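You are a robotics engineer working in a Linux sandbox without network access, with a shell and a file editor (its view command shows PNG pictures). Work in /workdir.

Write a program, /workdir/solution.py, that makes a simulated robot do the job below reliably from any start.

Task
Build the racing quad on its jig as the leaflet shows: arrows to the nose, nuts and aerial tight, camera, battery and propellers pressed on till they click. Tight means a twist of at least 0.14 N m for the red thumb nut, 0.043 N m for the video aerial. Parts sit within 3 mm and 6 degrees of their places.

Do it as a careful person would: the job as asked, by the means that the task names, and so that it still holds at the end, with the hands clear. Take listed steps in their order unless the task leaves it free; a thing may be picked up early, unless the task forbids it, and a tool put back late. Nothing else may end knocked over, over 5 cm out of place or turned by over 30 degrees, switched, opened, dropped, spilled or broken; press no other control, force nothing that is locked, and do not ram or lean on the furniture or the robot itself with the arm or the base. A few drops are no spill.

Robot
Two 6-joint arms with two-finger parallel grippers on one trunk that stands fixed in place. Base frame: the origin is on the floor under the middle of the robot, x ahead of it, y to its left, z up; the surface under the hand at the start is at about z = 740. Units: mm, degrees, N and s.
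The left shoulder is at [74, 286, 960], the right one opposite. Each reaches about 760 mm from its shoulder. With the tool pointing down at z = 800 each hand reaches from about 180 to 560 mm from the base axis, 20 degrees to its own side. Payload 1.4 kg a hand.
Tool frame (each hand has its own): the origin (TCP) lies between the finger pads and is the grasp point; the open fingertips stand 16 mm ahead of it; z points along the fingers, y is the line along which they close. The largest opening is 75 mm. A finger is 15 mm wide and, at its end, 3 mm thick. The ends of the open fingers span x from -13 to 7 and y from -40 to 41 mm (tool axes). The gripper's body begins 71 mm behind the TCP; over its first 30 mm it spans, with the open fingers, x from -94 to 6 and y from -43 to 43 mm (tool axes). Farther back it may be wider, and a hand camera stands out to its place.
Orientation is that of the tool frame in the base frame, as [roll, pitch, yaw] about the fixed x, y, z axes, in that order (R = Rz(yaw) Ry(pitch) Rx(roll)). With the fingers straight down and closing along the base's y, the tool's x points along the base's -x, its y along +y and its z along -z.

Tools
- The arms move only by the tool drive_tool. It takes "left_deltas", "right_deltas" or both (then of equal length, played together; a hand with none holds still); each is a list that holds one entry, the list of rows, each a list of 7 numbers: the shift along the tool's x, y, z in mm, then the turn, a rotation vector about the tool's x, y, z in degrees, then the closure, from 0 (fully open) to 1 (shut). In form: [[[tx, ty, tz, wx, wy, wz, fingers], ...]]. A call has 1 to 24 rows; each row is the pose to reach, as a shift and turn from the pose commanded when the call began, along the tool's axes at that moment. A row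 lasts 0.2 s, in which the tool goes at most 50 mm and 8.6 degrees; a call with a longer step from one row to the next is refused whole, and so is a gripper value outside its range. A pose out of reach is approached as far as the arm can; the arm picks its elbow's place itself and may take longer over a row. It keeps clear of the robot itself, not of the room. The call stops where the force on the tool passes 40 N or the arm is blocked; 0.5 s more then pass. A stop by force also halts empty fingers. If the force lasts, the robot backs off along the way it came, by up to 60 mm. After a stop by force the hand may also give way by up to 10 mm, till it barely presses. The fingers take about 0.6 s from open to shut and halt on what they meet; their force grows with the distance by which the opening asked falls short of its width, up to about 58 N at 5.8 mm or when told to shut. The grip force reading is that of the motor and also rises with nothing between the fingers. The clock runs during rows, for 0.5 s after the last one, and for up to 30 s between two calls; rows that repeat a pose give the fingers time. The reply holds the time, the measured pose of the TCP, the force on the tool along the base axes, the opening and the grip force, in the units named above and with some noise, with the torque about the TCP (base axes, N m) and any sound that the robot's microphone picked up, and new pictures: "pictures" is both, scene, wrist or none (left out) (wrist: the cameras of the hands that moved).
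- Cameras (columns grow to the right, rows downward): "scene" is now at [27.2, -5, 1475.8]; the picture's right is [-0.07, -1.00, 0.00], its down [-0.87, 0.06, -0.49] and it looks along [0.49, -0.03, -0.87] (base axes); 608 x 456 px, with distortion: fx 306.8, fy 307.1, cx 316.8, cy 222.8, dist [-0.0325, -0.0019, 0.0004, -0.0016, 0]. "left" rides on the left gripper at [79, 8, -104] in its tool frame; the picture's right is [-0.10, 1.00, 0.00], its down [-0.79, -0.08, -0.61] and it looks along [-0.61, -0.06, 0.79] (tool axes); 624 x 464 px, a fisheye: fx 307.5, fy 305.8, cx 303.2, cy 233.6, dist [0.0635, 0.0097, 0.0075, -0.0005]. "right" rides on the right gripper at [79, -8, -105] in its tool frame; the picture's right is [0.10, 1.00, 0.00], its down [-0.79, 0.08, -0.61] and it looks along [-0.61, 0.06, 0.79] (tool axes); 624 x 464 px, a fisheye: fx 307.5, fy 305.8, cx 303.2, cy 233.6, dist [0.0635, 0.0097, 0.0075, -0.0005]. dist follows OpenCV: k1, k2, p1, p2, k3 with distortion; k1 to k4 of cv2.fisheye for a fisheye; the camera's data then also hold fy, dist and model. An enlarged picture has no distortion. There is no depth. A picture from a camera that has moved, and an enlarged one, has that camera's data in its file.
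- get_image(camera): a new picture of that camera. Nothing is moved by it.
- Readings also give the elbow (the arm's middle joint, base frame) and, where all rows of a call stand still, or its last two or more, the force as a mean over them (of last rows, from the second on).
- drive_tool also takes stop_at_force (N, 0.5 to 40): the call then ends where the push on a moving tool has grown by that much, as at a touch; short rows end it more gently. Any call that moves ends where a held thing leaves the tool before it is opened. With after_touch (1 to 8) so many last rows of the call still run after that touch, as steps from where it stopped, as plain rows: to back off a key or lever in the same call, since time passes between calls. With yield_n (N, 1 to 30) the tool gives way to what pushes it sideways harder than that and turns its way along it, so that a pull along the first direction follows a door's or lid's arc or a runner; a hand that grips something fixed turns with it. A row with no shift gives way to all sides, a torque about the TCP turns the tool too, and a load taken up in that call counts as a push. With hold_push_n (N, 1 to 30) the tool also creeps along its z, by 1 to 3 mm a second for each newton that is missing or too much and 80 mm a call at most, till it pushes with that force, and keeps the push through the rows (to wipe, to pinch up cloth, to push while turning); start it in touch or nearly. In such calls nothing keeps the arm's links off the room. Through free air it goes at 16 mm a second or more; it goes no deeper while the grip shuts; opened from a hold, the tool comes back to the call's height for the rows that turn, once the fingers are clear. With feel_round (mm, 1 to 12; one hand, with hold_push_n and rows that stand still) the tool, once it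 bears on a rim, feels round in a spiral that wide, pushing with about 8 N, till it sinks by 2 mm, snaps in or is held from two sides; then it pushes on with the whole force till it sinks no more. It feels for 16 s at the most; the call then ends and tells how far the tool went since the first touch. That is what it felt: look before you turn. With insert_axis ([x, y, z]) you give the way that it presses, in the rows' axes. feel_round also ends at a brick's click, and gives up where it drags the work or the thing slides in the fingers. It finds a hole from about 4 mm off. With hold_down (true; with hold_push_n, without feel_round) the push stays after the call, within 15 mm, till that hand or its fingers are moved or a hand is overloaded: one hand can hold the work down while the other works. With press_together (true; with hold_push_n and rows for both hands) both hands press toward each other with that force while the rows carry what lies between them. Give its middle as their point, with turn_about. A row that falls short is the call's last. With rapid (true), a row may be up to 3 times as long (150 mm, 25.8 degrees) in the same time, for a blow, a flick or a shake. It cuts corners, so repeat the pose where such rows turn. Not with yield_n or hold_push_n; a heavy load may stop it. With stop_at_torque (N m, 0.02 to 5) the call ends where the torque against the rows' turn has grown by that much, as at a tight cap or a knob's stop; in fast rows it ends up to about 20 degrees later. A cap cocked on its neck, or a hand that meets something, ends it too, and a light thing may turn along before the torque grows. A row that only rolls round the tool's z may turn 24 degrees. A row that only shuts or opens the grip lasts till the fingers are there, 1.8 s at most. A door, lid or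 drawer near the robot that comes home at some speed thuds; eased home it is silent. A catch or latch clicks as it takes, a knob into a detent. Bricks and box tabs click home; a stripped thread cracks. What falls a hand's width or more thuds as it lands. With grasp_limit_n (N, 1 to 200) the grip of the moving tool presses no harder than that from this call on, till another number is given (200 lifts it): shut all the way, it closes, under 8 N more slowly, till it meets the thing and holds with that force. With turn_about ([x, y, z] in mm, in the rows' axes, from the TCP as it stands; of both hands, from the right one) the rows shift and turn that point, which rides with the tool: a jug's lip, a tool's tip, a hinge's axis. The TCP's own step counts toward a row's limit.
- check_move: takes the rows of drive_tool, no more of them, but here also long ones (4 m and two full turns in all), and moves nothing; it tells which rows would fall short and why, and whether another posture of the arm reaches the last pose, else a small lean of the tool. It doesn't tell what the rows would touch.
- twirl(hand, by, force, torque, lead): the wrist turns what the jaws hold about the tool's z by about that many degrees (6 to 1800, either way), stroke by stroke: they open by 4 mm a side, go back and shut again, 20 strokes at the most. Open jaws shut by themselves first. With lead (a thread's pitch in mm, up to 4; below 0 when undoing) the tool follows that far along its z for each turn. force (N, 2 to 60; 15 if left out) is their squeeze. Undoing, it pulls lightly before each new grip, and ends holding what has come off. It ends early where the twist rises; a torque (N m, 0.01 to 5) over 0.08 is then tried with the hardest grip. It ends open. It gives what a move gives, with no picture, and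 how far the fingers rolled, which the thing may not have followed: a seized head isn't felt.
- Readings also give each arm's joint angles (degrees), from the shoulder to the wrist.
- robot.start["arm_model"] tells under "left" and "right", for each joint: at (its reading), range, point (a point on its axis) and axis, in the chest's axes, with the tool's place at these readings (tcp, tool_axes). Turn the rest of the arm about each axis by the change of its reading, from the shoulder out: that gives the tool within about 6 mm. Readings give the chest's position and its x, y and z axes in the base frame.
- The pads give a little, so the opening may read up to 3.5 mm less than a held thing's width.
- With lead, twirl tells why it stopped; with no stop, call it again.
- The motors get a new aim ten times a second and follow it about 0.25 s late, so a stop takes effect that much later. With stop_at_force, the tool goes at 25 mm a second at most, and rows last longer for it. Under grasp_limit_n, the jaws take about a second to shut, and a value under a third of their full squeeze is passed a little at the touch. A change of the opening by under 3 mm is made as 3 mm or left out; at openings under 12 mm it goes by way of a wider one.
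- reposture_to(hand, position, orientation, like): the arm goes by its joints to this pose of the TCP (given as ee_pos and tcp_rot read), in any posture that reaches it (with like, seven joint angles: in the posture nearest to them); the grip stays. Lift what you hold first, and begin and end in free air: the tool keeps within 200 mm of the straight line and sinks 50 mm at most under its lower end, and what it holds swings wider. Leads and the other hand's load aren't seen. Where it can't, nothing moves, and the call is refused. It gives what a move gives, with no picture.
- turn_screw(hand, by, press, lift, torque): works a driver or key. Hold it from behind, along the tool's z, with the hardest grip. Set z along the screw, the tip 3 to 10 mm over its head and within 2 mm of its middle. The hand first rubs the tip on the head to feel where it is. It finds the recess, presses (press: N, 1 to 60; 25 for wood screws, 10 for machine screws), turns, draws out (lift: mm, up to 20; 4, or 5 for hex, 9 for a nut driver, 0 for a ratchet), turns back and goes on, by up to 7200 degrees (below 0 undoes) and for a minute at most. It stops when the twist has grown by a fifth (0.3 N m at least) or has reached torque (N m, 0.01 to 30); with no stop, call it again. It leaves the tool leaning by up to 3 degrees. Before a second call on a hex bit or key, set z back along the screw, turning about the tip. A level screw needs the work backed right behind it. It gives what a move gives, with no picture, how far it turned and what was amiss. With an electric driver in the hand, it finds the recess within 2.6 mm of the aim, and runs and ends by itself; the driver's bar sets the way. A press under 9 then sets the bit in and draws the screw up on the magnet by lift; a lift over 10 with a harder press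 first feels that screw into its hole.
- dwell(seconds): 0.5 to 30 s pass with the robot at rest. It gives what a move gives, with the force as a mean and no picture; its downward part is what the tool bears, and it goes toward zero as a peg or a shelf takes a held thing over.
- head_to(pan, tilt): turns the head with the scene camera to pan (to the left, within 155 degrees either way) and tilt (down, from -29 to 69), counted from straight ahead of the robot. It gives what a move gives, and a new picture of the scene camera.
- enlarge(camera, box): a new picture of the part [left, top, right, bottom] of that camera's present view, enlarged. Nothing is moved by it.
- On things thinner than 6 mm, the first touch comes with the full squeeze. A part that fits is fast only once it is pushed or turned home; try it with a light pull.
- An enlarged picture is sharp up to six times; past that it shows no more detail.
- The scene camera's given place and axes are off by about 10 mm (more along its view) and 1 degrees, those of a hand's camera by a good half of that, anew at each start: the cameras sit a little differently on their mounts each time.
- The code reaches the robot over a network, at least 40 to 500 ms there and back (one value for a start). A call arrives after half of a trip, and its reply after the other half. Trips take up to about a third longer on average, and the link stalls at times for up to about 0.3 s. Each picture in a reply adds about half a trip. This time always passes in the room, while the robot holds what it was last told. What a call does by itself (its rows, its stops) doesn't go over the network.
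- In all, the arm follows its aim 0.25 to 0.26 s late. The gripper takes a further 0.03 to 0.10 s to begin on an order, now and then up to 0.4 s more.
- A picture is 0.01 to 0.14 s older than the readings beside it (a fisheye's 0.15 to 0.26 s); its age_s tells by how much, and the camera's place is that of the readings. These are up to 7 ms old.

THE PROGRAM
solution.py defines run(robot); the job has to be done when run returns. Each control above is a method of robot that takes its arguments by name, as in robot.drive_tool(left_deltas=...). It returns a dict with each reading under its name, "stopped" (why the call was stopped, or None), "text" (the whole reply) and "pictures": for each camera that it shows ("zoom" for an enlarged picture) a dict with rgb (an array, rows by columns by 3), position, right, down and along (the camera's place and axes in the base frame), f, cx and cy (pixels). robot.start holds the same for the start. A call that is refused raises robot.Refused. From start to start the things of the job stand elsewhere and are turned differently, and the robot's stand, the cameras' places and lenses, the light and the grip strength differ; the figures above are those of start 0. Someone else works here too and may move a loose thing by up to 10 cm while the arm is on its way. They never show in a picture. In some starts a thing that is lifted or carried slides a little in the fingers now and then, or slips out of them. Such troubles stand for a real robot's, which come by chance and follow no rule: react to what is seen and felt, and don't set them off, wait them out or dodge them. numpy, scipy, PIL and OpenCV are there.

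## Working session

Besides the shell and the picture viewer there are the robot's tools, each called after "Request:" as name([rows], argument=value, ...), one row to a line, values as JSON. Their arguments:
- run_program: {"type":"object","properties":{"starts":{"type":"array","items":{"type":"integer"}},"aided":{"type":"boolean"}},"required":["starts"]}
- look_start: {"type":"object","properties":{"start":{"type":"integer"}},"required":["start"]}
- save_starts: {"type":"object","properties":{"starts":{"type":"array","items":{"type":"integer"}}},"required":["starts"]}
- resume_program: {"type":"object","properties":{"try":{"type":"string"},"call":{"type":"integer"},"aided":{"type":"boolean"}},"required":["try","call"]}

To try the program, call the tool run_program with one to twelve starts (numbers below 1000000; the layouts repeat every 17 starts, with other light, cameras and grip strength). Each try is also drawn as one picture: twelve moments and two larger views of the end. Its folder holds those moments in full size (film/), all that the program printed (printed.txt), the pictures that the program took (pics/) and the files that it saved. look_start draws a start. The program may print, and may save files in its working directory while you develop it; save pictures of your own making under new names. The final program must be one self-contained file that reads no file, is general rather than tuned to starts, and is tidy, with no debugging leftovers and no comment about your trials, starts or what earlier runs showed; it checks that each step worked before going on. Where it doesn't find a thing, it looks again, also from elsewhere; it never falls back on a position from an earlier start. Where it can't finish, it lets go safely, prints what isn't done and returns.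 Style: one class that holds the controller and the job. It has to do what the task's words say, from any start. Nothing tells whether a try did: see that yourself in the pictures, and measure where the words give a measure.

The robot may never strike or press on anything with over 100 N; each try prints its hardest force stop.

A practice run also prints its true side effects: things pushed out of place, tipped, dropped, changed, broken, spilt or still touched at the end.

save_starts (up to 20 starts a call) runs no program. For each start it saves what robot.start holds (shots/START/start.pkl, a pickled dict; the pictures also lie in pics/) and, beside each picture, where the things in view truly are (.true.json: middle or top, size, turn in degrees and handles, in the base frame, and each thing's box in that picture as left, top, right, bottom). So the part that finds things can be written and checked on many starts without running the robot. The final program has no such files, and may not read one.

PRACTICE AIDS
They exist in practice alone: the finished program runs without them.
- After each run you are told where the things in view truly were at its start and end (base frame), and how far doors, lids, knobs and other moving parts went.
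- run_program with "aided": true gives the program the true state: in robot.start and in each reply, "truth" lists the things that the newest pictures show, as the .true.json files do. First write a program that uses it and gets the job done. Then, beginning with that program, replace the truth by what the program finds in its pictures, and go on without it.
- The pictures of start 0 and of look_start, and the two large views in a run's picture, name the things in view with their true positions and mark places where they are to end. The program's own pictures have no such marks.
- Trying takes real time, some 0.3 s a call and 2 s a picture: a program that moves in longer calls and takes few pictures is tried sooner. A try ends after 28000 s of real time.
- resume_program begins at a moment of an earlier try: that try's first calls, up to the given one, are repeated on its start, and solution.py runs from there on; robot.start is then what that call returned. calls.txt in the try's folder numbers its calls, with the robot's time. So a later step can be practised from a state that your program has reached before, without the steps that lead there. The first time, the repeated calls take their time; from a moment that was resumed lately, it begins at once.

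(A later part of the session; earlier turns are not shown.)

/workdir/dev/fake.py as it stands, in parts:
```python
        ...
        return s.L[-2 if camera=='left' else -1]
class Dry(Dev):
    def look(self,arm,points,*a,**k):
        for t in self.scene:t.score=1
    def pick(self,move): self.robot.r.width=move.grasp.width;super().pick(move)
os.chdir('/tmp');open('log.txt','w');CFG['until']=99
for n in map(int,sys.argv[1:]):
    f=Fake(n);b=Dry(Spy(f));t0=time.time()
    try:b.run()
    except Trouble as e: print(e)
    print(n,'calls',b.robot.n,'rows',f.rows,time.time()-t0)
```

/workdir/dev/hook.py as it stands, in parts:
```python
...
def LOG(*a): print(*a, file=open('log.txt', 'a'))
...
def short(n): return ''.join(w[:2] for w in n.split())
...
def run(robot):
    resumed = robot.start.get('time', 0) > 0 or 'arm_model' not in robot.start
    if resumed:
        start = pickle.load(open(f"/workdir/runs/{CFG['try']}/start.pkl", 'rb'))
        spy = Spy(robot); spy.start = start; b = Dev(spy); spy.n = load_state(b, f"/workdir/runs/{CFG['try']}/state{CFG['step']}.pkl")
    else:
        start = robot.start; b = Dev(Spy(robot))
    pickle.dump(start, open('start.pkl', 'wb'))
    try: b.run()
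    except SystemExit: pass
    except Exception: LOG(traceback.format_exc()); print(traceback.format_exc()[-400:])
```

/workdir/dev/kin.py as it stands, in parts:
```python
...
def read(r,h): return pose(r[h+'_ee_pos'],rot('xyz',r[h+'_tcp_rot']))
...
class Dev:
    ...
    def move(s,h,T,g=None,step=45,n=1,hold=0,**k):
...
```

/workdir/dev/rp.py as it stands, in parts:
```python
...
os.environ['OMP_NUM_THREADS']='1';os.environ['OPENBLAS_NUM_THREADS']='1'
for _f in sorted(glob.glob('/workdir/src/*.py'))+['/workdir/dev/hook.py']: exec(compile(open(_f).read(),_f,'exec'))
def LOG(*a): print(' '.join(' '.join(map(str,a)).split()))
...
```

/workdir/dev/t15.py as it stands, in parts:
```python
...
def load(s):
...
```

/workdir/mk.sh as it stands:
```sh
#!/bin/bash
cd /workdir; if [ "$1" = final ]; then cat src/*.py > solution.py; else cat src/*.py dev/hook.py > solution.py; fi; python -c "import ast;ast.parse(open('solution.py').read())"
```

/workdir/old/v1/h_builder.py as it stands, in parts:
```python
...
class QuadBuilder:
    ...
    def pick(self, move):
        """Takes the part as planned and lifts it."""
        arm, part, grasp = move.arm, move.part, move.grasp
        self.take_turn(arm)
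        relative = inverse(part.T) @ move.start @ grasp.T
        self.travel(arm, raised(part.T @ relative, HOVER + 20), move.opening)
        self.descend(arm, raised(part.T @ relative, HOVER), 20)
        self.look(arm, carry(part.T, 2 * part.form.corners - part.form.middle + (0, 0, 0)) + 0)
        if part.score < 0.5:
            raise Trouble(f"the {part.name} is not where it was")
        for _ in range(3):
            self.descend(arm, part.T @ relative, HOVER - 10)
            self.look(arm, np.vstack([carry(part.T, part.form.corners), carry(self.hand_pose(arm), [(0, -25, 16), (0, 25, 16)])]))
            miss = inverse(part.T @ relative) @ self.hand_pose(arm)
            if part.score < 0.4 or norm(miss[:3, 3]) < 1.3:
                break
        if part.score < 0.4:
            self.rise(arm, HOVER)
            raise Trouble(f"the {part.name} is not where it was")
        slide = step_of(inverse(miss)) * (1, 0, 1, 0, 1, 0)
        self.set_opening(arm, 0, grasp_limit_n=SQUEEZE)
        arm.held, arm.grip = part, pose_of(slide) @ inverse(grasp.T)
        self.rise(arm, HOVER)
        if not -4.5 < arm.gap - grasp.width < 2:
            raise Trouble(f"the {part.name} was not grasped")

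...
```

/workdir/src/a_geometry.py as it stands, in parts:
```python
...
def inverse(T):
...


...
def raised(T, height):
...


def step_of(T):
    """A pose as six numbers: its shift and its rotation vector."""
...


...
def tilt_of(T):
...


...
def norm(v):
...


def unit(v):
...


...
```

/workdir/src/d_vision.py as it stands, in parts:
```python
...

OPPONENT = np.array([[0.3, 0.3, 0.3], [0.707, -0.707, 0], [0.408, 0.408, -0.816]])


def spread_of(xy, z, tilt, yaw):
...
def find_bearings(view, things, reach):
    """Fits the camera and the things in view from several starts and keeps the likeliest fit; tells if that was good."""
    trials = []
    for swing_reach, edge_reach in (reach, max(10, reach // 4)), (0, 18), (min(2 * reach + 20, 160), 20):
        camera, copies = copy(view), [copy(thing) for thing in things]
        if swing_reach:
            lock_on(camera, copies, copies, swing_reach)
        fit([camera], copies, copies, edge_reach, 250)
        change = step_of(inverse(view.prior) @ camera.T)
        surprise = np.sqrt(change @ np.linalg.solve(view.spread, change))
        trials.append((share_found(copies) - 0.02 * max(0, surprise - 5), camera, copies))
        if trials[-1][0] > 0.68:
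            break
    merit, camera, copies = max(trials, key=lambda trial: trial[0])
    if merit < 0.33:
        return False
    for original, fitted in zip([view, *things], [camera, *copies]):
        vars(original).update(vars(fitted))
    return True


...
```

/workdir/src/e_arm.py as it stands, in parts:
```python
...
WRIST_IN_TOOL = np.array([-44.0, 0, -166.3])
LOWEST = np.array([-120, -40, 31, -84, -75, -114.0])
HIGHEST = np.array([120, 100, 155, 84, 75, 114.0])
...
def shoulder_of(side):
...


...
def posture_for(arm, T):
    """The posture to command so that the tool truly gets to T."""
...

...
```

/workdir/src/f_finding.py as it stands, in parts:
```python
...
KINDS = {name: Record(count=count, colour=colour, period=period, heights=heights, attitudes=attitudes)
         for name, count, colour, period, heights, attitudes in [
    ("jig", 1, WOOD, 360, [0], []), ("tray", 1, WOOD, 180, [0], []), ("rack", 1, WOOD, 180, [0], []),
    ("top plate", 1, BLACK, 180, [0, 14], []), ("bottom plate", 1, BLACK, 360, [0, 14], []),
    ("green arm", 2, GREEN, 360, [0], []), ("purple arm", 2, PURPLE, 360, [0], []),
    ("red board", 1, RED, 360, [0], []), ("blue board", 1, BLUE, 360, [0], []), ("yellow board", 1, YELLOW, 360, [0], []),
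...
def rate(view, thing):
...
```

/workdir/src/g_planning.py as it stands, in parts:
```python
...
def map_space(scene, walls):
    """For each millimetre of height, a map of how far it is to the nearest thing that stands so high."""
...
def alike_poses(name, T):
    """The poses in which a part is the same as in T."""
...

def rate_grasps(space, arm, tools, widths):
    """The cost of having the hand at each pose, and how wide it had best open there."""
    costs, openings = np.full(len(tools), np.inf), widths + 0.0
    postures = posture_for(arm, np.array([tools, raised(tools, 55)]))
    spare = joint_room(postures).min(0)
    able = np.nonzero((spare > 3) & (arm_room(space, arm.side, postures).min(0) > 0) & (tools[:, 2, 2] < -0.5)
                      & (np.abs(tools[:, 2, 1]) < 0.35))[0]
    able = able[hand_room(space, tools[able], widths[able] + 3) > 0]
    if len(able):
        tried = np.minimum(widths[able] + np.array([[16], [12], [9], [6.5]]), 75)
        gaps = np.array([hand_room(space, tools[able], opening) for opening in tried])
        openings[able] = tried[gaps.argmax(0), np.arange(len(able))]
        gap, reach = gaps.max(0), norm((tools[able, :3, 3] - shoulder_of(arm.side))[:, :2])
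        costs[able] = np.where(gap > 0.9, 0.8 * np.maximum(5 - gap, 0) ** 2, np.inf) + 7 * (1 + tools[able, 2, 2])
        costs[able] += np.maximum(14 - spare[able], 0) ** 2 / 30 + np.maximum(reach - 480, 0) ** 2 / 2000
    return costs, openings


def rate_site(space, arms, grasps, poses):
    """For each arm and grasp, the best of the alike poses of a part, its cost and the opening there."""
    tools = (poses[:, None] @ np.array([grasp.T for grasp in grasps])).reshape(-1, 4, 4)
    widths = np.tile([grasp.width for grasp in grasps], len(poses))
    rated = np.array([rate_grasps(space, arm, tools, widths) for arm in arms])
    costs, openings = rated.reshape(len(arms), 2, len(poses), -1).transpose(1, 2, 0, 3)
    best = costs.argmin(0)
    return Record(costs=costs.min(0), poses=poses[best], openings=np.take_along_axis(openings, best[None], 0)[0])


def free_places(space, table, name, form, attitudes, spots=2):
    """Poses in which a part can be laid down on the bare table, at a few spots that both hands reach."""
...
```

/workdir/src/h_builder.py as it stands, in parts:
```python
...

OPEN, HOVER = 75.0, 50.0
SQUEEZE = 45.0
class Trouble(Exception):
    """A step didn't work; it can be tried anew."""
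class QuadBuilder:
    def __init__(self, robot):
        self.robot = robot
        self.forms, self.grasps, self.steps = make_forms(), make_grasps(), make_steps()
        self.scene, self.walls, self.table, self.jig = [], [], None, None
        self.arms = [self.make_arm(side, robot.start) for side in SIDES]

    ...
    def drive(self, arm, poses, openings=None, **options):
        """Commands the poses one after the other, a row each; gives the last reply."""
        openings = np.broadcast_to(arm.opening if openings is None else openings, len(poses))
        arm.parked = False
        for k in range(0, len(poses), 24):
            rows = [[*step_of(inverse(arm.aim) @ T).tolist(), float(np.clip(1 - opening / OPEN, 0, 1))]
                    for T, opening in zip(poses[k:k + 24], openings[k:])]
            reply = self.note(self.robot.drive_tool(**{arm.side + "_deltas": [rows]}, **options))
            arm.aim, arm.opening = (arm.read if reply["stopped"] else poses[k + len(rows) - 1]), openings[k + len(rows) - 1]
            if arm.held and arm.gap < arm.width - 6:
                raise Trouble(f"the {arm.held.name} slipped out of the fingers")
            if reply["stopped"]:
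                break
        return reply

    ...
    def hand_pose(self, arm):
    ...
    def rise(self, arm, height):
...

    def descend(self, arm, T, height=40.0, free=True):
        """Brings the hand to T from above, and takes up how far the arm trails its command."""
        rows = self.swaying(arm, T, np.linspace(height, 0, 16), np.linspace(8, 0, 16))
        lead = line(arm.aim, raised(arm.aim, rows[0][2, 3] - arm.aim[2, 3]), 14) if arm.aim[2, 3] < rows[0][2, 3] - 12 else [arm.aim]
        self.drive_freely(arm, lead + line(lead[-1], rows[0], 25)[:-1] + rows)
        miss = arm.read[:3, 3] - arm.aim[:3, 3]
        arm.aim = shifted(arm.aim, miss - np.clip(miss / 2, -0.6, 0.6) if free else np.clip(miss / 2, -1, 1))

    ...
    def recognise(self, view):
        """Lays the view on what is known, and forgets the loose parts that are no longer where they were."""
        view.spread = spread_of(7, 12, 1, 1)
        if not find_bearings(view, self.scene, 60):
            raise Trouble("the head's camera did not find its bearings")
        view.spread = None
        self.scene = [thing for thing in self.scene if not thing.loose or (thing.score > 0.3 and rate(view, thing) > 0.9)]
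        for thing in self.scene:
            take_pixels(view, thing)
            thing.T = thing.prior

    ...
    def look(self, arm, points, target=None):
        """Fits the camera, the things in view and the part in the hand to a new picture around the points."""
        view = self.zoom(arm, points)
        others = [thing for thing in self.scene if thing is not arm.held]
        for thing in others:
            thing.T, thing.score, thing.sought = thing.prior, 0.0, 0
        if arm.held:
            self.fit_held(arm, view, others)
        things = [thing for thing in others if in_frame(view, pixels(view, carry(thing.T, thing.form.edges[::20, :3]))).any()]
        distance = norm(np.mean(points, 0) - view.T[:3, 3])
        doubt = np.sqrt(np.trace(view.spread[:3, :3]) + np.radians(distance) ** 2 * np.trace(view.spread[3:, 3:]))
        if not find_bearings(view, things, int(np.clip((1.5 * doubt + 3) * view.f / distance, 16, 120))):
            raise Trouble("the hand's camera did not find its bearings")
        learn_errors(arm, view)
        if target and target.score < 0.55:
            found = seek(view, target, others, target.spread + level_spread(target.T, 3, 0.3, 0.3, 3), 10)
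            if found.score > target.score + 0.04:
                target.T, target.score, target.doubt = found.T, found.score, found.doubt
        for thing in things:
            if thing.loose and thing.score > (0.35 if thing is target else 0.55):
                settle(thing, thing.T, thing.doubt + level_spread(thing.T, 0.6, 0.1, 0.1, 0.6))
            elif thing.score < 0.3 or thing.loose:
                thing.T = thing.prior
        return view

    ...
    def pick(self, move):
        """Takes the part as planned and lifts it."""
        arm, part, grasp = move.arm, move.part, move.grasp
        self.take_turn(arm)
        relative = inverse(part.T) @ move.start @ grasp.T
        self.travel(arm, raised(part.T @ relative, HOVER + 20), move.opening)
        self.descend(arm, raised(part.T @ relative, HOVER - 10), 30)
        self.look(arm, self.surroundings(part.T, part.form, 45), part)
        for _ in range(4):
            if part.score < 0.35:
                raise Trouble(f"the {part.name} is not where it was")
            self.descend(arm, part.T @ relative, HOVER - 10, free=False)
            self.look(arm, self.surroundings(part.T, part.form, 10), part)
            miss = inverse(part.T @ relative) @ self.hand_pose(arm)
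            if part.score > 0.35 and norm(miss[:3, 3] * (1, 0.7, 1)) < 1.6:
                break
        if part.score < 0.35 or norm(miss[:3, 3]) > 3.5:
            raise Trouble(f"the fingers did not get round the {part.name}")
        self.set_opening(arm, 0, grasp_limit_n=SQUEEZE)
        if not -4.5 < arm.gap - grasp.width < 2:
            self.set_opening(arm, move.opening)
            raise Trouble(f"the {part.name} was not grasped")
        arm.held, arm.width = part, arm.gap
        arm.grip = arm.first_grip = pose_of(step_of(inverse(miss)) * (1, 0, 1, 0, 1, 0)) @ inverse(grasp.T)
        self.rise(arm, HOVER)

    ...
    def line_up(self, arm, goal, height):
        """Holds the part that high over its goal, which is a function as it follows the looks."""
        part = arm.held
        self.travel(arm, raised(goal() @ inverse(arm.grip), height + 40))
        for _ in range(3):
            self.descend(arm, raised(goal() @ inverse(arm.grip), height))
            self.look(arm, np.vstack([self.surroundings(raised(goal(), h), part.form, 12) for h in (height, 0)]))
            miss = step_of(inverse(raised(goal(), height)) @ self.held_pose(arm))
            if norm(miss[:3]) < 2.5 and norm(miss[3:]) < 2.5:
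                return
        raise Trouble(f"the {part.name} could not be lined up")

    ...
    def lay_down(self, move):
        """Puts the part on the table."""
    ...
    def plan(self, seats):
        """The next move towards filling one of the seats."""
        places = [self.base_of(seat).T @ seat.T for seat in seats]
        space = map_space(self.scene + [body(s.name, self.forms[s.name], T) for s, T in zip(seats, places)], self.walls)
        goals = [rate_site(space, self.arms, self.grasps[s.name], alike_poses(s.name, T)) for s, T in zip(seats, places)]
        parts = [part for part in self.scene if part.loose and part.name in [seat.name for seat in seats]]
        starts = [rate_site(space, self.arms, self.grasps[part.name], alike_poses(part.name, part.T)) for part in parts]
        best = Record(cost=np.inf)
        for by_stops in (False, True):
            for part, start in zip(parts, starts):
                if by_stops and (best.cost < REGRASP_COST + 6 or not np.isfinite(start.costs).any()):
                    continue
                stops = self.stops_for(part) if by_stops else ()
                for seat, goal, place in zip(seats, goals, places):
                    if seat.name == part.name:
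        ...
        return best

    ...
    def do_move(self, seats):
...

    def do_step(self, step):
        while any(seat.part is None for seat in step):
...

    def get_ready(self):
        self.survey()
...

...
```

View /workdir/runs/012_start2/film.png

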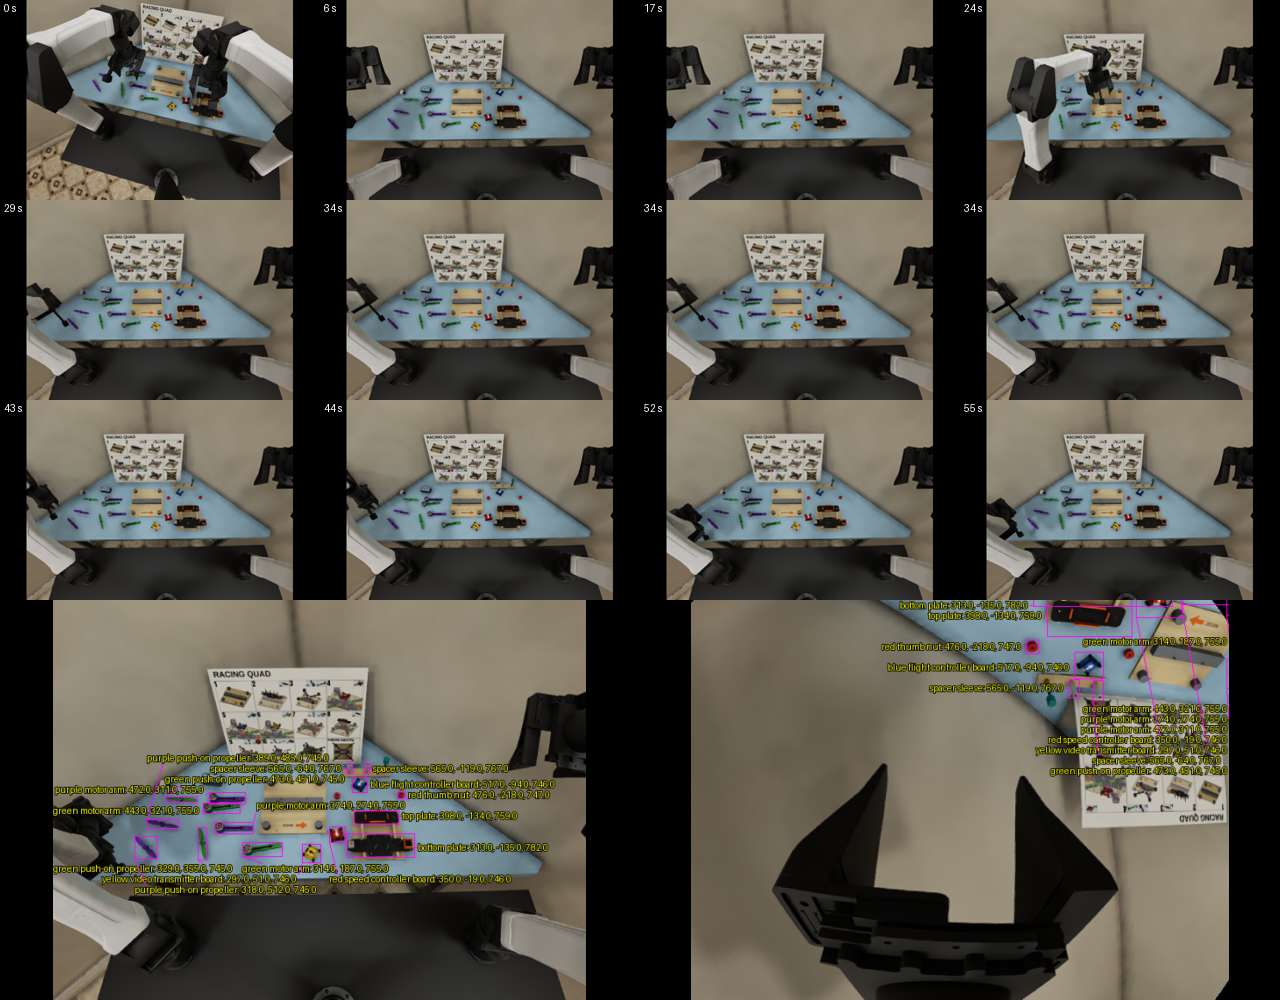

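```bash
cd /workdir; python - <<'E'
import pickle
print(pickle.load(open('runs/013_start0/start.pkl','rb'))['arm_model']['left']['range'])
p='/workdir/src/d_vision.py';s=open(p).read()
s=s.replace("if merit < 0.33:","if merit < SEEN:")
s=s.replace("[0.408, 0.408, -0.816]])\n","[0.408, 0.408, -0.816]])\nSEEN = 0.28  # the least share of a thing's edges that shows where the thing is\n")
open(p,'w').write(s)
p='/workdir/src/h_builder.py';s=open(p).read()
s=s.replace("part.score < 0.35","part.score < SEEN").replace("part.score > 0.35","part.score > SEEN").replace("(0.35 if thing is target else 0.55)","(SEEN if thing is target else 0.55)").replace("thing.score < 0.3 or thing.loose","thing.score < SEEN or thing.loose")
s=s.replace("(thing.score > 0.3 and rate(view, thing) > 0.9)","(thing.score > SEEN and rate(view, thing) > 0.8)")
s=s.replace("OPEN, HOVER = 75.0, 50.0","OPEN, HOVER = 75.0, 40.0")
s=s.replace("self.descend(arm, raised(part.T @ relative, HOVER - 10), 30)","self.descend(arm, raised(part.T @ relative, HOVER), 20)")
s=s.replace("self.descend(arm, part.T @ relative, HOVER - 10, free=False)","self.descend(arm, part.T @ relative, HOVER, free=False)")
s=s.replace("def descend(self, arm, T, height=40.0, free=True):","def descend(self, arm, T, height, free=True):")
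s=s.replace("height + 40))","height + 25))").replace("self.descend(arm, raised(goal() @ inverse(arm.grip), height))","self.descend(arm, raised(goal() @ inverse(arm.grip), height), 25)")
s=s.replace("alike_poses(s.name, T)) for s, T in zip(seats, places)]","alike_poses(s.name, T), s.entry + 38) for s, T in zip(seats, places)]")
a=s.index("    def do_step(self, step):");b=s.index("    def get_ready(self):")
s=s[:a]+'''    def set_aside(self, arm):
        """Lays whatever the hand holds on a free spot of the table."""
        part = arm.held
        space = map_space([thing for thing in self.scene if thing is not part], self.walls)
        places = free_places(space, self.table, part.name, part.form, [(0, 0)] + KINDS[part.name].attitudes)
        grasp = Record(T=inverse(arm.grip), width=arm.width + 1)
        site = rate_site(space, [arm], [grasp], np.vstack([alike_poses(part.name, T) for T in places]))
        if not np.isfinite(site.costs[0, 0]):
            raise Trouble(f"no place was found to lay the {part.name} down")
        self.lay_down(Record(arm=arm, part=part, goal=site.poses[0, 0], release=site.openings[0, 0]))

    def recover(self):
        """Gets the hands empty and clear, and takes stock anew."""
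        for arm in self.arms:
            if not arm.parked:
                self.rise(arm, 30)
            if arm.held:
                self.set_aside(arm)
        self.survey()

    def do_step(self, step):
        troubles = 0
        while any(seat.part is None for seat in step):
            try:
                if self.upset:
                    self.recover()
                self.upset = False
                self.do_move([seat for seat in step if seat.part is None])
            except Trouble:
                troubles, self.upset = troubles + 1, True
                if troubles > 3:
                    raise

'''+s[b:]
s=s.replace("self.scene, self.walls, self.table, self.jig = [], [], None, None","self.scene, self.walls, self.table, self.jig, self.leaflet = [], [], None, None, None\n        self.upset = False")
s=s.replace('''                raise Trouble(f"the {arm.held.name} slipped out of the fingers")''','''                part, arm.held = arm.held, None
                self.scene = [thing for thing in self.scene if thing is not part]
                raise Trouble(f"the {part.name} slipped out of the fingers")''')
open(p,'w').write(s)
p='/workdir/dev/hook.py';s=open(p).read()
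s=s.replace("    def get_ready(self):",'''    def descend(self, arm, T, height, free=True):
        super().descend(arm, T, height, free); H = self.hand_pose(arm); LOG('   miss', (H - T)[:3, 3], step_of(H @ inverse(T))[3:], 'r%.0f' % norm((T[:3, 3] - shoulder_of(arm.side))[:2]))
    def survey(self, *a, **k):
        old = list(self.scene); super().survey(*a, **k)
        LOG('SURVEY gone', [short(t.name) for t in old if not any(t is x for x in self.scene)], 'new', ' '.join(f'{short(t.name)}{t.T[:3, 3].round().astype(int)}' + ('t%.0f' % tilt_of(t.T)) * bool(tilt_of(t.T) > 1) for t in self.scene if old and not any(t is x for x in old)), 'n', len(self.scene))
    def recover(self):
        try: super().recover()
        except Trouble as e: LOG('TROUBLE in recover', e); raise
    def get_ready(self):''')
s=s.replace("print(traceback.format_exc()[-400:])","print(traceback.format_exc()[-120:])")
open(p,'w').write(s)
E
./mk.sh; cat > /tmp/patch.py <<'E'
E
sed -i 's/| grep -v "^ \[0-9\]\* \[lr\] n\[0-9\]\* \\\[.\* g \[0-9.\]\*$"/| grep -v "^ [0-9]* [lr] n[0-9]* \\[.* g [0-9.]*$\\|grasp_limit.* g [0-9.]*$\\|^ miss"/' lq.sh; cat lq.sh
```

```text
[[-148.0, 173.0], [-88.0, 118.0], [0.0, 0.0], [2.0, 175.0], [-88.0, 88.0], [2.0, 178.0], [-118.0, 118.0]]
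#!/bin/bash
# lq.sh run from_regex [n] : log without plain drive lines
sed -n "/${2:-.}/,\$p" /workdir/runs/$1/log.txt | grep -v "^  File\|^    " | sed 's/  */ /g; s/\[ /[/g; s/ \]/]/g; s/ drive / /; s/ *$//; s/ f[0-9]* [0-9.]*s tip//' | grep -v "^ [0-9]* [lr] n[0-9]* \[.* g [0-9.]*$\|grasp_limit.* g [0-9.]*$\|^ miss" | cut -c1-${W:-170} | head -${3:-60}
```

Request:
run_program(starts=[4,7,0,12])

```text
start 4: the program ran to its end; ended at 38 s after 23 calls; force stops 0; side effects: none; picture: runs/014_start4/film.png
truly, at the start (base frame, mm): bottom plate middle [348.0, -171.0, 782.0], turned -90.0 degrees; green motor arm middle [368.0, 110.0, 755.0], turned -105.0 degrees; green motor arm middle [425.0, 275.0, 755.0], turned 97.0 degrees; purple motor arm middle [372.0, 274.0, 755.0], turned 89.0 degrees; purple motor arm middle [490.0, 247.0, 755.0], turned 81.0 degrees; red speed controller board middle [311.0, -20.0, 746.0], turned 43.0 degrees; blue flight controller board middle [502.0, -297.0, 746.0], turned -20.0 degrees; yellow video transmitter board middle [489.0, -61.0, 746.0], turned -85.0 degrees; top plate middle [433.0, -169.0, 759.0], turned -90.0 degrees; spacer sleeve middle [600.0, -99.0, 767.0], turned -90.0 degrees; spacer sleeve middle [600.0, -154.0, 767.0], turned -90.0 degrees; green push-on propeller middle [521.0, 408.0, 745.0], turned -106.0 degrees; green push-on propeller middle [346.0, 422.0, 745.0], turned -103.0 degrees; purple push-on propeller middle [464.0, 451.0, 745.0], turned -56.0 degrees; purple push-on propeller middle [321.0, 411.0, 745.0], turned -81.0 degrees; red thumb nut middle [569.0, -181.0, 747.0], turned 177.0 degrees
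truly, at the end (base frame, mm): bottom plate middle [348.0, -171.0, 782.0], turned -90.0 degrees; green motor arm middle [368.0, 110.0, 755.0], turned -105.0 degrees; green motor arm middle [425.0, 275.0, 755.0], turned 97.0 degrees; purple motor arm middle [372.0, 274.0, 755.0], turned 89.0 degrees; purple motor arm middle [490.0, 247.0, 755.0], turned 81.0 degrees; red speed controller board middle [311.0, -20.0, 746.0], turned 43.0 degrees; blue flight controller board middle [502.0, -297.0, 746.0], turned -20.0 degrees; yellow video transmitter board middle [489.0, -61.0, 746.0], turned -85.0 degrees; top plate middle [433.0, -169.0, 759.0], turned -90.0 degrees; spacer sleeve middle [600.0, -99.0, 767.0], turned -90.0 degrees; spacer sleeve middle [600.0, -154.0, 767.0], turned -90.0 degrees; green push-on propeller middle [521.0, 408.0, 745.0], turned -106.0 degrees; green push-on propeller middle [346.0, 422.0, 745.0], turned -103.0 degrees; purple push-on propeller middle [464.0, 451.0, 745.0], turned -56.0 degrees; purple push-on propeller middle [321.0, 411.0, 745.0], turned -81.0 degrees; red thumb nut middle [569.0, -181.0, 747.0], turned 177.0 degrees
^^^^^^^^^^^^^^^^^^^^^^^^^^^^^^^^^^^^^^^^^^^^^^^^^^
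TypeError: rate_site() takes 4 positional arguments but 5 were given

start 7: the program ran to its end; ended at 40 s after 23 calls; force stops 0; side effects: none; picture: runs/014_start7/film.png
truly, at the start (base frame, mm): bottom plate middle [344.0, -408.0, 768.0], turned 127.0 degrees; green motor arm middle [252.0, 175.0, 755.0], turned 98.0 degrees; green motor arm middle [382.0, 206.0, 755.0], turned 86.0 degrees; purple motor arm middle [333.0, 230.0, 755.0], turned 59.0 degrees; purple motor arm middle [431.0, 175.0, 755.0], turned 97.0 degrees; red speed controller board middle [234.0, -165.0, 747.0], turned -135.0 degrees; blue flight controller board middle [420.0, -323.0, 746.0], turned 115.0 degrees; yellow video transmitter board middle [476.0, -186.0, 746.0], turned 70.0 degrees; top plate middle [362.0, -240.0, 759.0], turned -90.0 degrees; spacer sleeve middle [529.0, -170.0, 767.0], turned -90.0 degrees; spacer sleeve middle [529.0, -225.0, 767.0], turned -90.0 degrees; green push-on propeller middle [508.0, 385.0, 745.0], turned -33.0 degrees; green push-on propeller middle [313.0, 354.0, 745.0], turned -105.0 degrees; purple push-on propeller middle [404.0, 359.0, 745.0], turned -101.0 degrees; purple push-on propeller middle [284.0, 396.0, 745.0], turned -87.0 degrees; red thumb nut middle [298.0, -3.0, 747.0], turned 87.0 degrees
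truly, at the end (base frame, mm): bottom plate middle [344.0, -408.0, 768.0], turned 127.0 degrees; green motor arm middle [252.0, 175.0, 755.0], turned 98.0 degrees; green motor arm middle [382.0, 206.0, 755.0], turned 86.0 degrees; purple motor arm middle [333.0, 230.0, 755.0], turned 59.0 degrees; purple motor arm middle [431.0, 175.0, 755.0], turned 97.0 degrees; red speed controller board middle [234.0, -165.0, 747.0], turned -135.0 degrees; blue flight controller board middle [420.0, -323.0, 746.0], turned 115.0 degrees; yellow video transmitter board middle [476.0, -186.0, 746.0], turned 70.0 degrees; top plate middle [362.0, -240.0, 759.0], turned -90.0 degrees; spacer sleeve middle [529.0, -170.0, 767.0], turned -90.0 degrees; spacer sleeve middle [529.0, -225.0, 767.0], turned -90.0 degrees; green push-on propeller middle [508.0, 385.0, 745.0], turned -33.0 degrees; green push-on propeller middle [313.0, 354.0, 745.0], turned -105.0 degrees; purple push-on propeller middle [404.0, 359.0, 745.0], turned -101.0 degrees; purple push-on propeller middle [284.0, 396.0, 745.0], turned -87.0 degrees; red thumb nut middle [298.0, -3.0, 747.0], turned 87.0 degrees
^^^^^^^^^^^^^^^^^^^^^^^^^^^^^^^^^^^^^^^^^^^^^^^^^^
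TypeError: rate_site() takes 4 positional arguments but 5 were given

start 0: the program ran to its end; ended at 34 s after 23 calls; force stops 0; side effects: none; picture: runs/014_start0/film.png
truly, at the start (base frame, mm): bottom plate middle [394.0, -395.0, 768.0], turned 127.0 degrees; green motor arm middle [335.0, 194.0, 755.0], turned 94.0 degrees; green motor arm middle [460.0, 205.0, 755.0], turned 88.0 degrees; purple motor arm middle [363.0, 219.0, 755.0], turned 109.0 degrees; purple motor arm middle [489.0, 178.0, 755.0], turned 59.0 degrees; red speed controller board middle [363.0, -74.0, 746.0], turned -130.0 degrees; blue flight controller board middle [471.0, -124.0, 746.0], turned -85.0 degrees; yellow video transmitter board middle [321.0, -7.0, 746.0], turned -53.0 degrees; top plate middle [433.0, -240.0, 759.0], turned -90.0 degrees; spacer sleeve middle [600.0, -170.0, 767.0], turned -90.0 degrees; spacer sleeve middle [600.0, -225.0, 767.0], turned -90.0 degrees; green push-on propeller middle [514.0, 367.0, 745.0], turned -105.0 degrees; green push-on propeller middle [399.0, 305.0, 745.0], turned -80.0 degrees; purple push-on propeller middle [484.0, 378.0, 745.0], turned -112.0 degrees; purple push-on propeller middle [332.0, 357.0, 745.0], turned -80.0 degrees; red thumb nut middle [527.0, -184.0, 747.0], turned -13.0 degrees
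truly, at the end (base frame, mm): bottom plate middle [394.0, -395.0, 768.0], turned 127.0 degrees; green motor arm middle [335.0, 194.0, 755.0], turned 94.0 degrees; green motor arm middle [460.0, 205.0, 755.0], turned 88.0 degrees; purple motor arm middle [363.0, 219.0, 755.0], turned 109.0 degrees; purple motor arm middle [489.0, 178.0, 755.0], turned 59.0 degrees; red speed controller board middle [363.0, -74.0, 746.0], turned -130.0 degrees; blue flight controller board middle [471.0, -124.0, 746.0], turned -85.0 degrees; yellow video transmitter board middle [321.0, -7.0, 746.0], turned -53.0 degrees; top plate middle [433.0, -240.0, 759.0], turned -90.0 degrees; spacer sleeve middle [600.0, -170.0, 767.0], turned -90.0 degrees; spacer sleeve middle [600.0, -225.0, 767.0], turned -90.0 degrees; green push-on propeller middle [514.0, 367.0, 745.0], turned -105.0 degrees; green push-on propeller middle [399.0, 305.0, 745.0], turned -80.0 degrees; purple push-on propeller middle [484.0, 378.0, 745.0], turned -112.0 degrees; purple push-on propeller middle [332.0, 357.0, 745.0], turned -80.0 degrees; red thumb nut middle [527.0, -184.0, 747.0], turned -13.0 degrees
^^^^^^^^^^^^^^^^^^^^^^^^^^^^^^^^^^^^^^^^^^^^^^^^^^
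TypeError: rate_site() takes 4 positional arguments but 5 were given

start 12: the program ran to its end; ended at 33 s after 25 calls; force stops 0; side effects: none; picture: runs/014_start12/film.png
truly, at the start (base frame, mm): bottom plate middle [277.0, -171.0, 782.0], turned -90.0 degrees; green motor arm middle [282.0, 174.0, 755.0], turned 120.0 degrees; green motor arm middle [290.0, 24.0, 755.0], turned -80.0 degrees; purple motor arm middle [350.0, 255.0, 755.0], turned 95.0 degrees; purple motor arm middle [449.0, 326.0, 755.0], turned 42.0 degrees; red speed controller board middle [265.0, -283.0, 746.0], turned 176.0 degrees; blue flight controller board middle [332.0, -324.0, 746.0], turned 169.0 degrees; yellow video transmitter board middle [456.0, -224.0, 746.0], turned -68.0 degrees; top plate middle [362.0, -169.0, 759.0], turned -90.0 degrees; spacer sleeve middle [529.0, -99.0, 767.0], turned -90.0 degrees; spacer sleeve middle [529.0, -154.0, 767.0], turned -90.0 degrees; green push-on propeller middle [395.0, 392.0, 745.0], turned -117.0 degrees; green push-on propeller middle [321.0, 422.0, 745.0], turned -93.0 degrees; purple push-on propeller middle [363.0, 450.0, 745.0], turned -83.0 degrees; purple push-on propeller middle [252.0, 476.0, 745.0], turned 66.0 degrees; red thumb nut middle [390.0, -292.0, 747.0], turned 23.0 degrees
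truly, at the end (base frame, mm): bottom plate middle [277.0, -171.0, 782.0], turned -90.0 degrees; green motor arm middle [282.0, 174.0, 755.0], turned 120.0 degrees; green motor arm middle [290.0, 24.0, 755.0], turned -80.0 degrees; purple motor arm middle [350.0, 255.0, 755.0], turned 95.0 degrees; purple motor arm middle [449.0, 326.0, 755.0], turned 42.0 degrees; red speed controller board middle [265.0, -283.0, 746.0], turned 176.0 degrees; blue flight controller board middle [332.0, -324.0, 746.0], turned 169.0 degrees; yellow video transmitter board middle [456.0, -224.0, 746.0], turned -68.0 degrees; top plate middle [362.0, -169.0, 759.0], turned -90.0 degrees; spacer sleeve middle [529.0, -99.0, 767.0], turned -90.0 degrees; spacer sleeve middle [529.0, -154.0, 767.0], turned -90.0 degrees; green push-on propeller middle [395.0, 392.0, 745.0], turned -117.0 degrees; green push-on propeller middle [321.0, 422.0, 745.0], turned -93.0 degrees; purple push-on propeller middle [363.0, 450.0, 745.0], turned -83.0 degrees; purple push-on propeller middle [252.0, 476.0, 745.0], turned 66.0 degrees; red thumb nut middle [390.0, -292.0, 747.0], turned 23.0 degrees
^^^^^^^^^^^^^^^^^^^^^^^^^^^^^^^^^^^^^^^^^^^^^^^^^^
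TypeError: rate_site() takes 4 positional arguments but 5 were given
```

```bash
cd /workdir; cat > dev/ed.py <<'E'
def sub(f,*pairs):
    p='/workdir/'+(f if '/' in f else [x for x in __import__('glob').glob('src/'+f+'*.py',root_dir='/workdir')][0]);s=open(p).read()
    for a,b in zip(pairs[::2],pairs[1::2]):
        if a not in s: print('NOT FOUND in',f,':',a[:70])
        s=s.replace(a,b)
    open(p,'w').write(s)
def between(f,a,b,new):
    p='/workdir/'+(f if '/' in f else [x for x in __import__('glob').glob('src/'+f+'*.py',root_dir='/workdir')][0]);s=open(p).read()
    i=s.index(a);j=s.index(b,i+1) if b else len(s);open(p,'w').write(s[:i]+new+s[j:])
E
cat > ed <<'E'
#!/bin/bash
cd /workdir; python -c "import sys;exec(open('dev/ed.py').read());exec(sys.stdin.read())" && ./mk.sh
E
chmod +x ed; ./ed <<'E'
sub('g_p','''def rate_grasps(space, arm, tools, widths):
    """The cost of having the hand at each pose, and how wide it had best open there."""''','''def rate_grasps(space, arm, tools, widths, lift):
    """The cost of having the hand at each pose and up to lift above it, and how wide it had best open there."""''',
'''    postures = posture_for(arm, np.array([tools, raised(tools, 55)]))
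''','''    above = raised(tools, lift)
    above[:, :2, 3] += 7 * unit((tools[:, :3, 3] - shoulder_of(arm.side))[:, :2])
    postures = posture_for(arm, np.array([tools, above]))
''',"def rate_site(space, arms, grasps, poses):","def rate_site(space, arms, grasps, poses, lift=65):","rate_grasps(space, arm, tools, widths) for","rate_grasps(space, arm, tools, widths, lift) for","(spare > 3)","(spare > 2)")
sub('e_','-40, 31,','-40, 27,')
between('dev/fake.py','class Dry(Dev):','os.chdir','''class Dry(Dev):
    def look(self,arm,points,*a,**k):
        for t in self.scene:t.score=1
    def pick(self,move,*a,**k): self.robot.r.width=move.grasp.width;super().pick(move,*a,**k)
    def survey(self,*a,**k):
        self.robot.r.k=3
        if not self.scene: super().survey(*a,**k)
''')
sub('dev/fake.py',"except Trouble as e: print(e)","except Trouble as e: print(e)\n    except SystemExit: pass")
E
python dev/fake.py 4 0 2>&1 | tail; grep TROUBLE /tmp/log.txt | head
```

```text
4 calls 300 rows 3215 33.61570405960083
0 calls 313 rows 3428 39.02709126472473
```

Request:
run_program(starts=[4,7,0,12])

```text
start 4: the program ran to its end; ended at 391 s after 167 calls; force stops 0; side effects: quad board1 is still touched; picture: runs/015_start4/film.png
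truly, at the start (base frame, mm): bottom plate middle [348.0, -171.0, 782.0], turned -90.0 degrees; green motor arm middle [368.0, 110.0, 755.0], turned -105.0 degrees; green motor arm middle [425.0, 275.0, 755.0], turned 97.0 degrees; purple motor arm middle [372.0, 274.0, 755.0], turned 89.0 degrees; purple motor arm middle [490.0, 247.0, 755.0], turned 81.0 degrees; red speed controller board middle [311.0, -20.0, 746.0], turned 43.0 degrees; blue flight controller board middle [502.0, -297.0, 746.0], turned -20.0 degrees; yellow video transmitter board middle [489.0, -61.0, 746.0], turned -85.0 degrees; top plate middle [433.0, -169.0, 759.0], turned -90.0 degrees; spacer sleeve middle [600.0, -99.0, 767.0], turned -90.0 degrees; spacer sleeve middle [600.0, -154.0, 767.0], turned -90.0 degrees; green push-on propeller middle [521.0, 408.0, 745.0], turned -106.0 degrees; green push-on propeller middle [346.0, 422.0, 745.0], turned -103.0 degrees; purple push-on propeller middle [464.0, 451.0, 745.0], turned -56.0 degrees; purple push-on propeller middle [321.0, 411.0, 745.0], turned -81.0 degrees; red thumb nut middle [569.0, -181.0, 747.0], turned 177.0 degrees
truly, at the end (base frame, mm): bottom plate middle [485.0, 70.0, 790.0], turned -90.0 degrees; green motor arm middle [532.0, 24.0, 780.0], turned -45.0 degrees; green motor arm middle [438.0, 118.0, 780.0], turned 134.0 degrees; purple motor arm middle [438.0, 24.0, 780.0], turned -135.0 degrees; purple motor arm middle [532.0, 118.0, 780.0], turned 45.0 degrees; red speed controller board middle [485.0, 71.0, 775.0], turned -90.0 degrees; blue flight controller board middle [300.0, 85.0, 757.0], turned 179.0 degrees; yellow video transmitter board middle [489.0, -61.0, 746.0], turned -85.0 degrees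; top plate middle [433.0, -169.0, 759.0], turned -90.0 degrees; spacer sleeve middle [600.0, -99.0, 767.0], turned -90.0 degrees; spacer sleeve middle [600.0, -154.0, 767.0], turned -90.0 degrees; green push-on propeller middle [521.0, 408.0, 745.0], turned -106.0 degrees; green push-on propeller middle [346.0, 422.0, 745.0], turned -103.0 degrees; purple push-on propeller middle [464.0, 451.0, 745.0], turned -56.0 degrees; purple push-on propeller middle [321.0, 411.0, 745.0], turned -81.0 degrees; red thumb nut middle [569.0, -181.0, 747.0], turned 177.0 degrees
 Trouble("the hand's camera did not find its bearings")
<run_path>.Trouble: the hand's camera did not find its bearings

start 7: the program ran to its end; ended at 883 s after 361 calls; force stops 0; side effects: none; picture: runs/015_start7/film.png
truly, at the start (base frame, mm): bottom plate middle [344.0, -408.0, 768.0], turned 127.0 degrees; green motor arm middle [252.0, 175.0, 755.0], turned 98.0 degrees; green motor arm middle [382.0, 206.0, 755.0], turned 86.0 degrees; purple motor arm middle [333.0, 230.0, 755.0], turned 59.0 degrees; purple motor arm middle [431.0, 175.0, 755.0], turned 97.0 degrees; red speed controller board middle [234.0, -165.0, 747.0], turned -135.0 degrees; blue flight controller board middle [420.0, -323.0, 746.0], turned 115.0 degrees; yellow video transmitter board middle [476.0, -186.0, 746.0], turned 70.0 degrees; top plate middle [362.0, -240.0, 759.0], turned -90.0 degrees; spacer sleeve middle [529.0, -170.0, 767.0], turned -90.0 degrees; spacer sleeve middle [529.0, -225.0, 767.0], turned -90.0 degrees; green push-on propeller middle [508.0, 385.0, 745.0], turned -33.0 degrees; green push-on propeller middle [313.0, 354.0, 745.0], turned -105.0 degrees;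 purple push-on propeller middle [404.0, 359.0, 745.0], turned -101.0 degrees; purple push-on propeller middle [284.0, 396.0, 745.0], turned -87.0 degrees; red thumb nut middle [298.0, -3.0, 747.0], turned 87.0 degrees
truly, at the end (base frame, mm): bottom plate middle [414.0, -1.0, 790.0], turned -90.0 degrees; green motor arm middle [461.0, -47.0, 780.0], turned -44.0 degrees; green motor arm middle [367.0, 47.0, 780.0], turned 135.0 degrees; purple motor arm middle [462.0, 47.0, 780.0], turned 44.0 degrees; purple motor arm middle [368.0, -47.0, 780.0], turned -135.0 degrees; red speed controller board middle [414.0, 0.0, 775.0], turned -90.0 degrees; blue flight controller board middle [414.0, 0.0, 787.0], turned -90.0 degrees; yellow video transmitter board middle [414.0, 0.0, 799.0], turned -90.0 degrees; top plate middle [362.0, -240.0, 759.0], turned -90.0 degrees; spacer sleeve middle [414.0, -52.0, 785.0], turned 101.0 degrees; spacer sleeve middle [298.0, -77.0, 746.0], turned -39.0 degrees; green push-on propeller middle [508.0, 385.0, 745.0], turned -33.0 degrees; green push-on propeller middle [313.0, 354.0, 745.0], turned -105.0 degrees; purple push-on propeller middle [404.0, 359.0, 745.0], turned -101.0 degrees; purple push-on propeller middle [284.0, 396.0, 745.0], turned -87.0 degrees; red thumb nut middle [298.0, -3.0, 747.0], turned 87.0 degrees
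 raise Trouble(f"no way was found to move the {seats[0].name}")
<run_path>.Trouble: no way was found to move the sleeve

start 0: the program ran to its end; ended at 99 s after 74 calls; force stops 0; side effects: none; picture: runs/015_start0/film.png
truly, at the start (base frame, mm): bottom plate middle [394.0, -395.0, 768.0], turned 127.0 degrees; green motor arm middle [335.0, 194.0, 755.0], turned 94.0 degrees; green motor arm middle [460.0, 205.0, 755.0], turned 88.0 degrees; purple motor arm middle [363.0, 219.0, 755.0], turned 109.0 degrees; purple motor arm middle [489.0, 178.0, 755.0], turned 59.0 degrees; red speed controller board middle [363.0, -74.0, 746.0], turned -130.0 degrees; blue flight controller board middle [471.0, -124.0, 746.0], turned -85.0 degrees; yellow video transmitter board middle [321.0, -7.0, 746.0], turned -53.0 degrees; top plate middle [433.0, -240.0, 759.0], turned -90.0 degrees; spacer sleeve middle [600.0, -170.0, 767.0], turned -90.0 degrees; spacer sleeve middle [600.0, -225.0, 767.0], turned -90.0 degrees; green push-on propeller middle [514.0, 367.0, 745.0], turned -105.0 degrees; green push-on propeller middle [399.0, 305.0, 745.0], turned -80.0 degrees; purple push-on propeller middle [484.0, 378.0, 745.0], turned -112.0 degrees; purple push-on propeller middle [332.0, 357.0, 745.0], turned -80.0 degrees; red thumb nut middle [527.0, -184.0, 747.0], turned -13.0 degrees
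truly, at the end (base frame, mm): bottom plate middle [536.0, 18.0, 781.0], turned -90.0 degrees; green motor arm middle [335.0, 194.0, 755.0], turned 94.0 degrees; green motor arm middle [460.0, 205.0, 755.0], turned 88.0 degrees; purple motor arm middle [363.0, 219.0, 755.0], turned 109.0 degrees; purple motor arm middle [489.0, 178.0, 755.0], turned 59.0 degrees; red speed controller board middle [363.0, -74.0, 746.0], turned -130.0 degrees; blue flight controller board middle [471.0, -124.0, 746.0], turned -85.0 degrees; yellow video transmitter board middle [321.0, -7.0, 746.0], turned -53.0 degrees; top plate middle [433.0, -240.0, 759.0], turned -90.0 degrees; spacer sleeve middle [600.0, -170.0, 767.0], turned -90.0 degrees; spacer sleeve middle [600.0, -225.0, 767.0], turned -90.0 degrees; green push-on propeller middle [514.0, 367.0, 745.0], turned -105.0 degrees; green push-on propeller middle [399.0, 305.0, 745.0], turned -80.0 degrees; purple push-on propeller middle [484.0, 378.0, 745.0], turned -112.0 degrees; purple push-on propeller middle [332.0, 357.0, 745.0], turned -80.0 degrees; red thumb nut middle [527.0, -184.0, 747.0], turned -13.0 degrees
 Trouble(f"no way was found to move the {seats[0].name}")
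<run_path>.Trouble: no way was found to move the bottom plate

start 12: the program ran to its end; ended at 437 s after 232 calls; force stops 0; side effects: none; picture: runs/015_start12/film.png
truly, at the start (base frame, mm): bottom plate middle [277.0, -171.0, 782.0], turned -90.0 degrees; green motor arm middle [282.0, 174.0, 755.0], turned 120.0 degrees; green motor arm middle [290.0, 24.0, 755.0], turned -80.0 degrees; purple motor arm middle [350.0, 255.0, 755.0], turned 95.0 degrees; purple motor arm middle [449.0, 326.0, 755.0], turned 42.0 degrees; red speed controller board middle [265.0, -283.0, 746.0], turned 176.0 degrees; blue flight controller board middle [332.0, -324.0, 746.0], turned 169.0 degrees; yellow video transmitter board middle [456.0, -224.0, 746.0], turned -68.0 degrees; top plate middle [362.0, -169.0, 759.0], turned -90.0 degrees; spacer sleeve middle [529.0, -99.0, 767.0], turned -90.0 degrees; spacer sleeve middle [529.0, -154.0, 767.0], turned -90.0 degrees; green push-on propeller middle [395.0, 392.0, 745.0], turned -117.0 degrees; green push-on propeller middle [321.0, 422.0, 745.0], turned -93.0 degrees; purple push-on propeller middle [363.0, 450.0, 745.0], turned -83.0 degrees; purple push-on propeller middle [252.0, 476.0, 745.0], turned 66.0 degrees; red thumb nut middle [390.0, -292.0, 747.0], turned 23.0 degrees
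truly, at the end (base frame, mm): bottom plate middle [414.0, 69.0, 790.0], turned -90.0 degrees; green motor arm middle [368.0, 118.0, 780.0], turned 134.0 degrees; green motor arm middle [461.0, 24.0, 780.0], turned -44.0 degrees; purple motor arm middle [461.0, 118.0, 780.0], turned 45.0 degrees; purple motor arm middle [367.0, 24.0, 780.0], turned -134.0 degrees; red speed controller board middle [414.0, 71.0, 775.0], turned -90.0 degrees; blue flight controller board middle [414.0, 71.0, 787.0], turned -90.0 degrees; yellow video transmitter board middle [414.0, 71.0, 799.0], turned -90.0 degrees; top plate middle [362.0, -169.0, 759.0], turned -90.0 degrees; spacer sleeve middle [529.0, -99.0, 767.0], turned -90.0 degrees; spacer sleeve middle [529.0, -154.0, 767.0], turned -90.0 degrees; green push-on propeller middle [395.0, 392.0, 745.0], turned -117.0 degrees; green push-on propeller middle [321.0, 422.0, 745.0], turned -93.0 degrees; purple push-on propeller middle [363.0, 450.0, 745.0], turned -83.0 degrees; purple push-on propeller middle [252.0, 476.0, 745.0], turned 66.0 degrees; red thumb nut middle [390.0, -292.0, 747.0], turned 23.0 degrees
ed in row 3 (left hand): the arm was blocked (forearm on something outside); the commanded pose is now the measured one
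```

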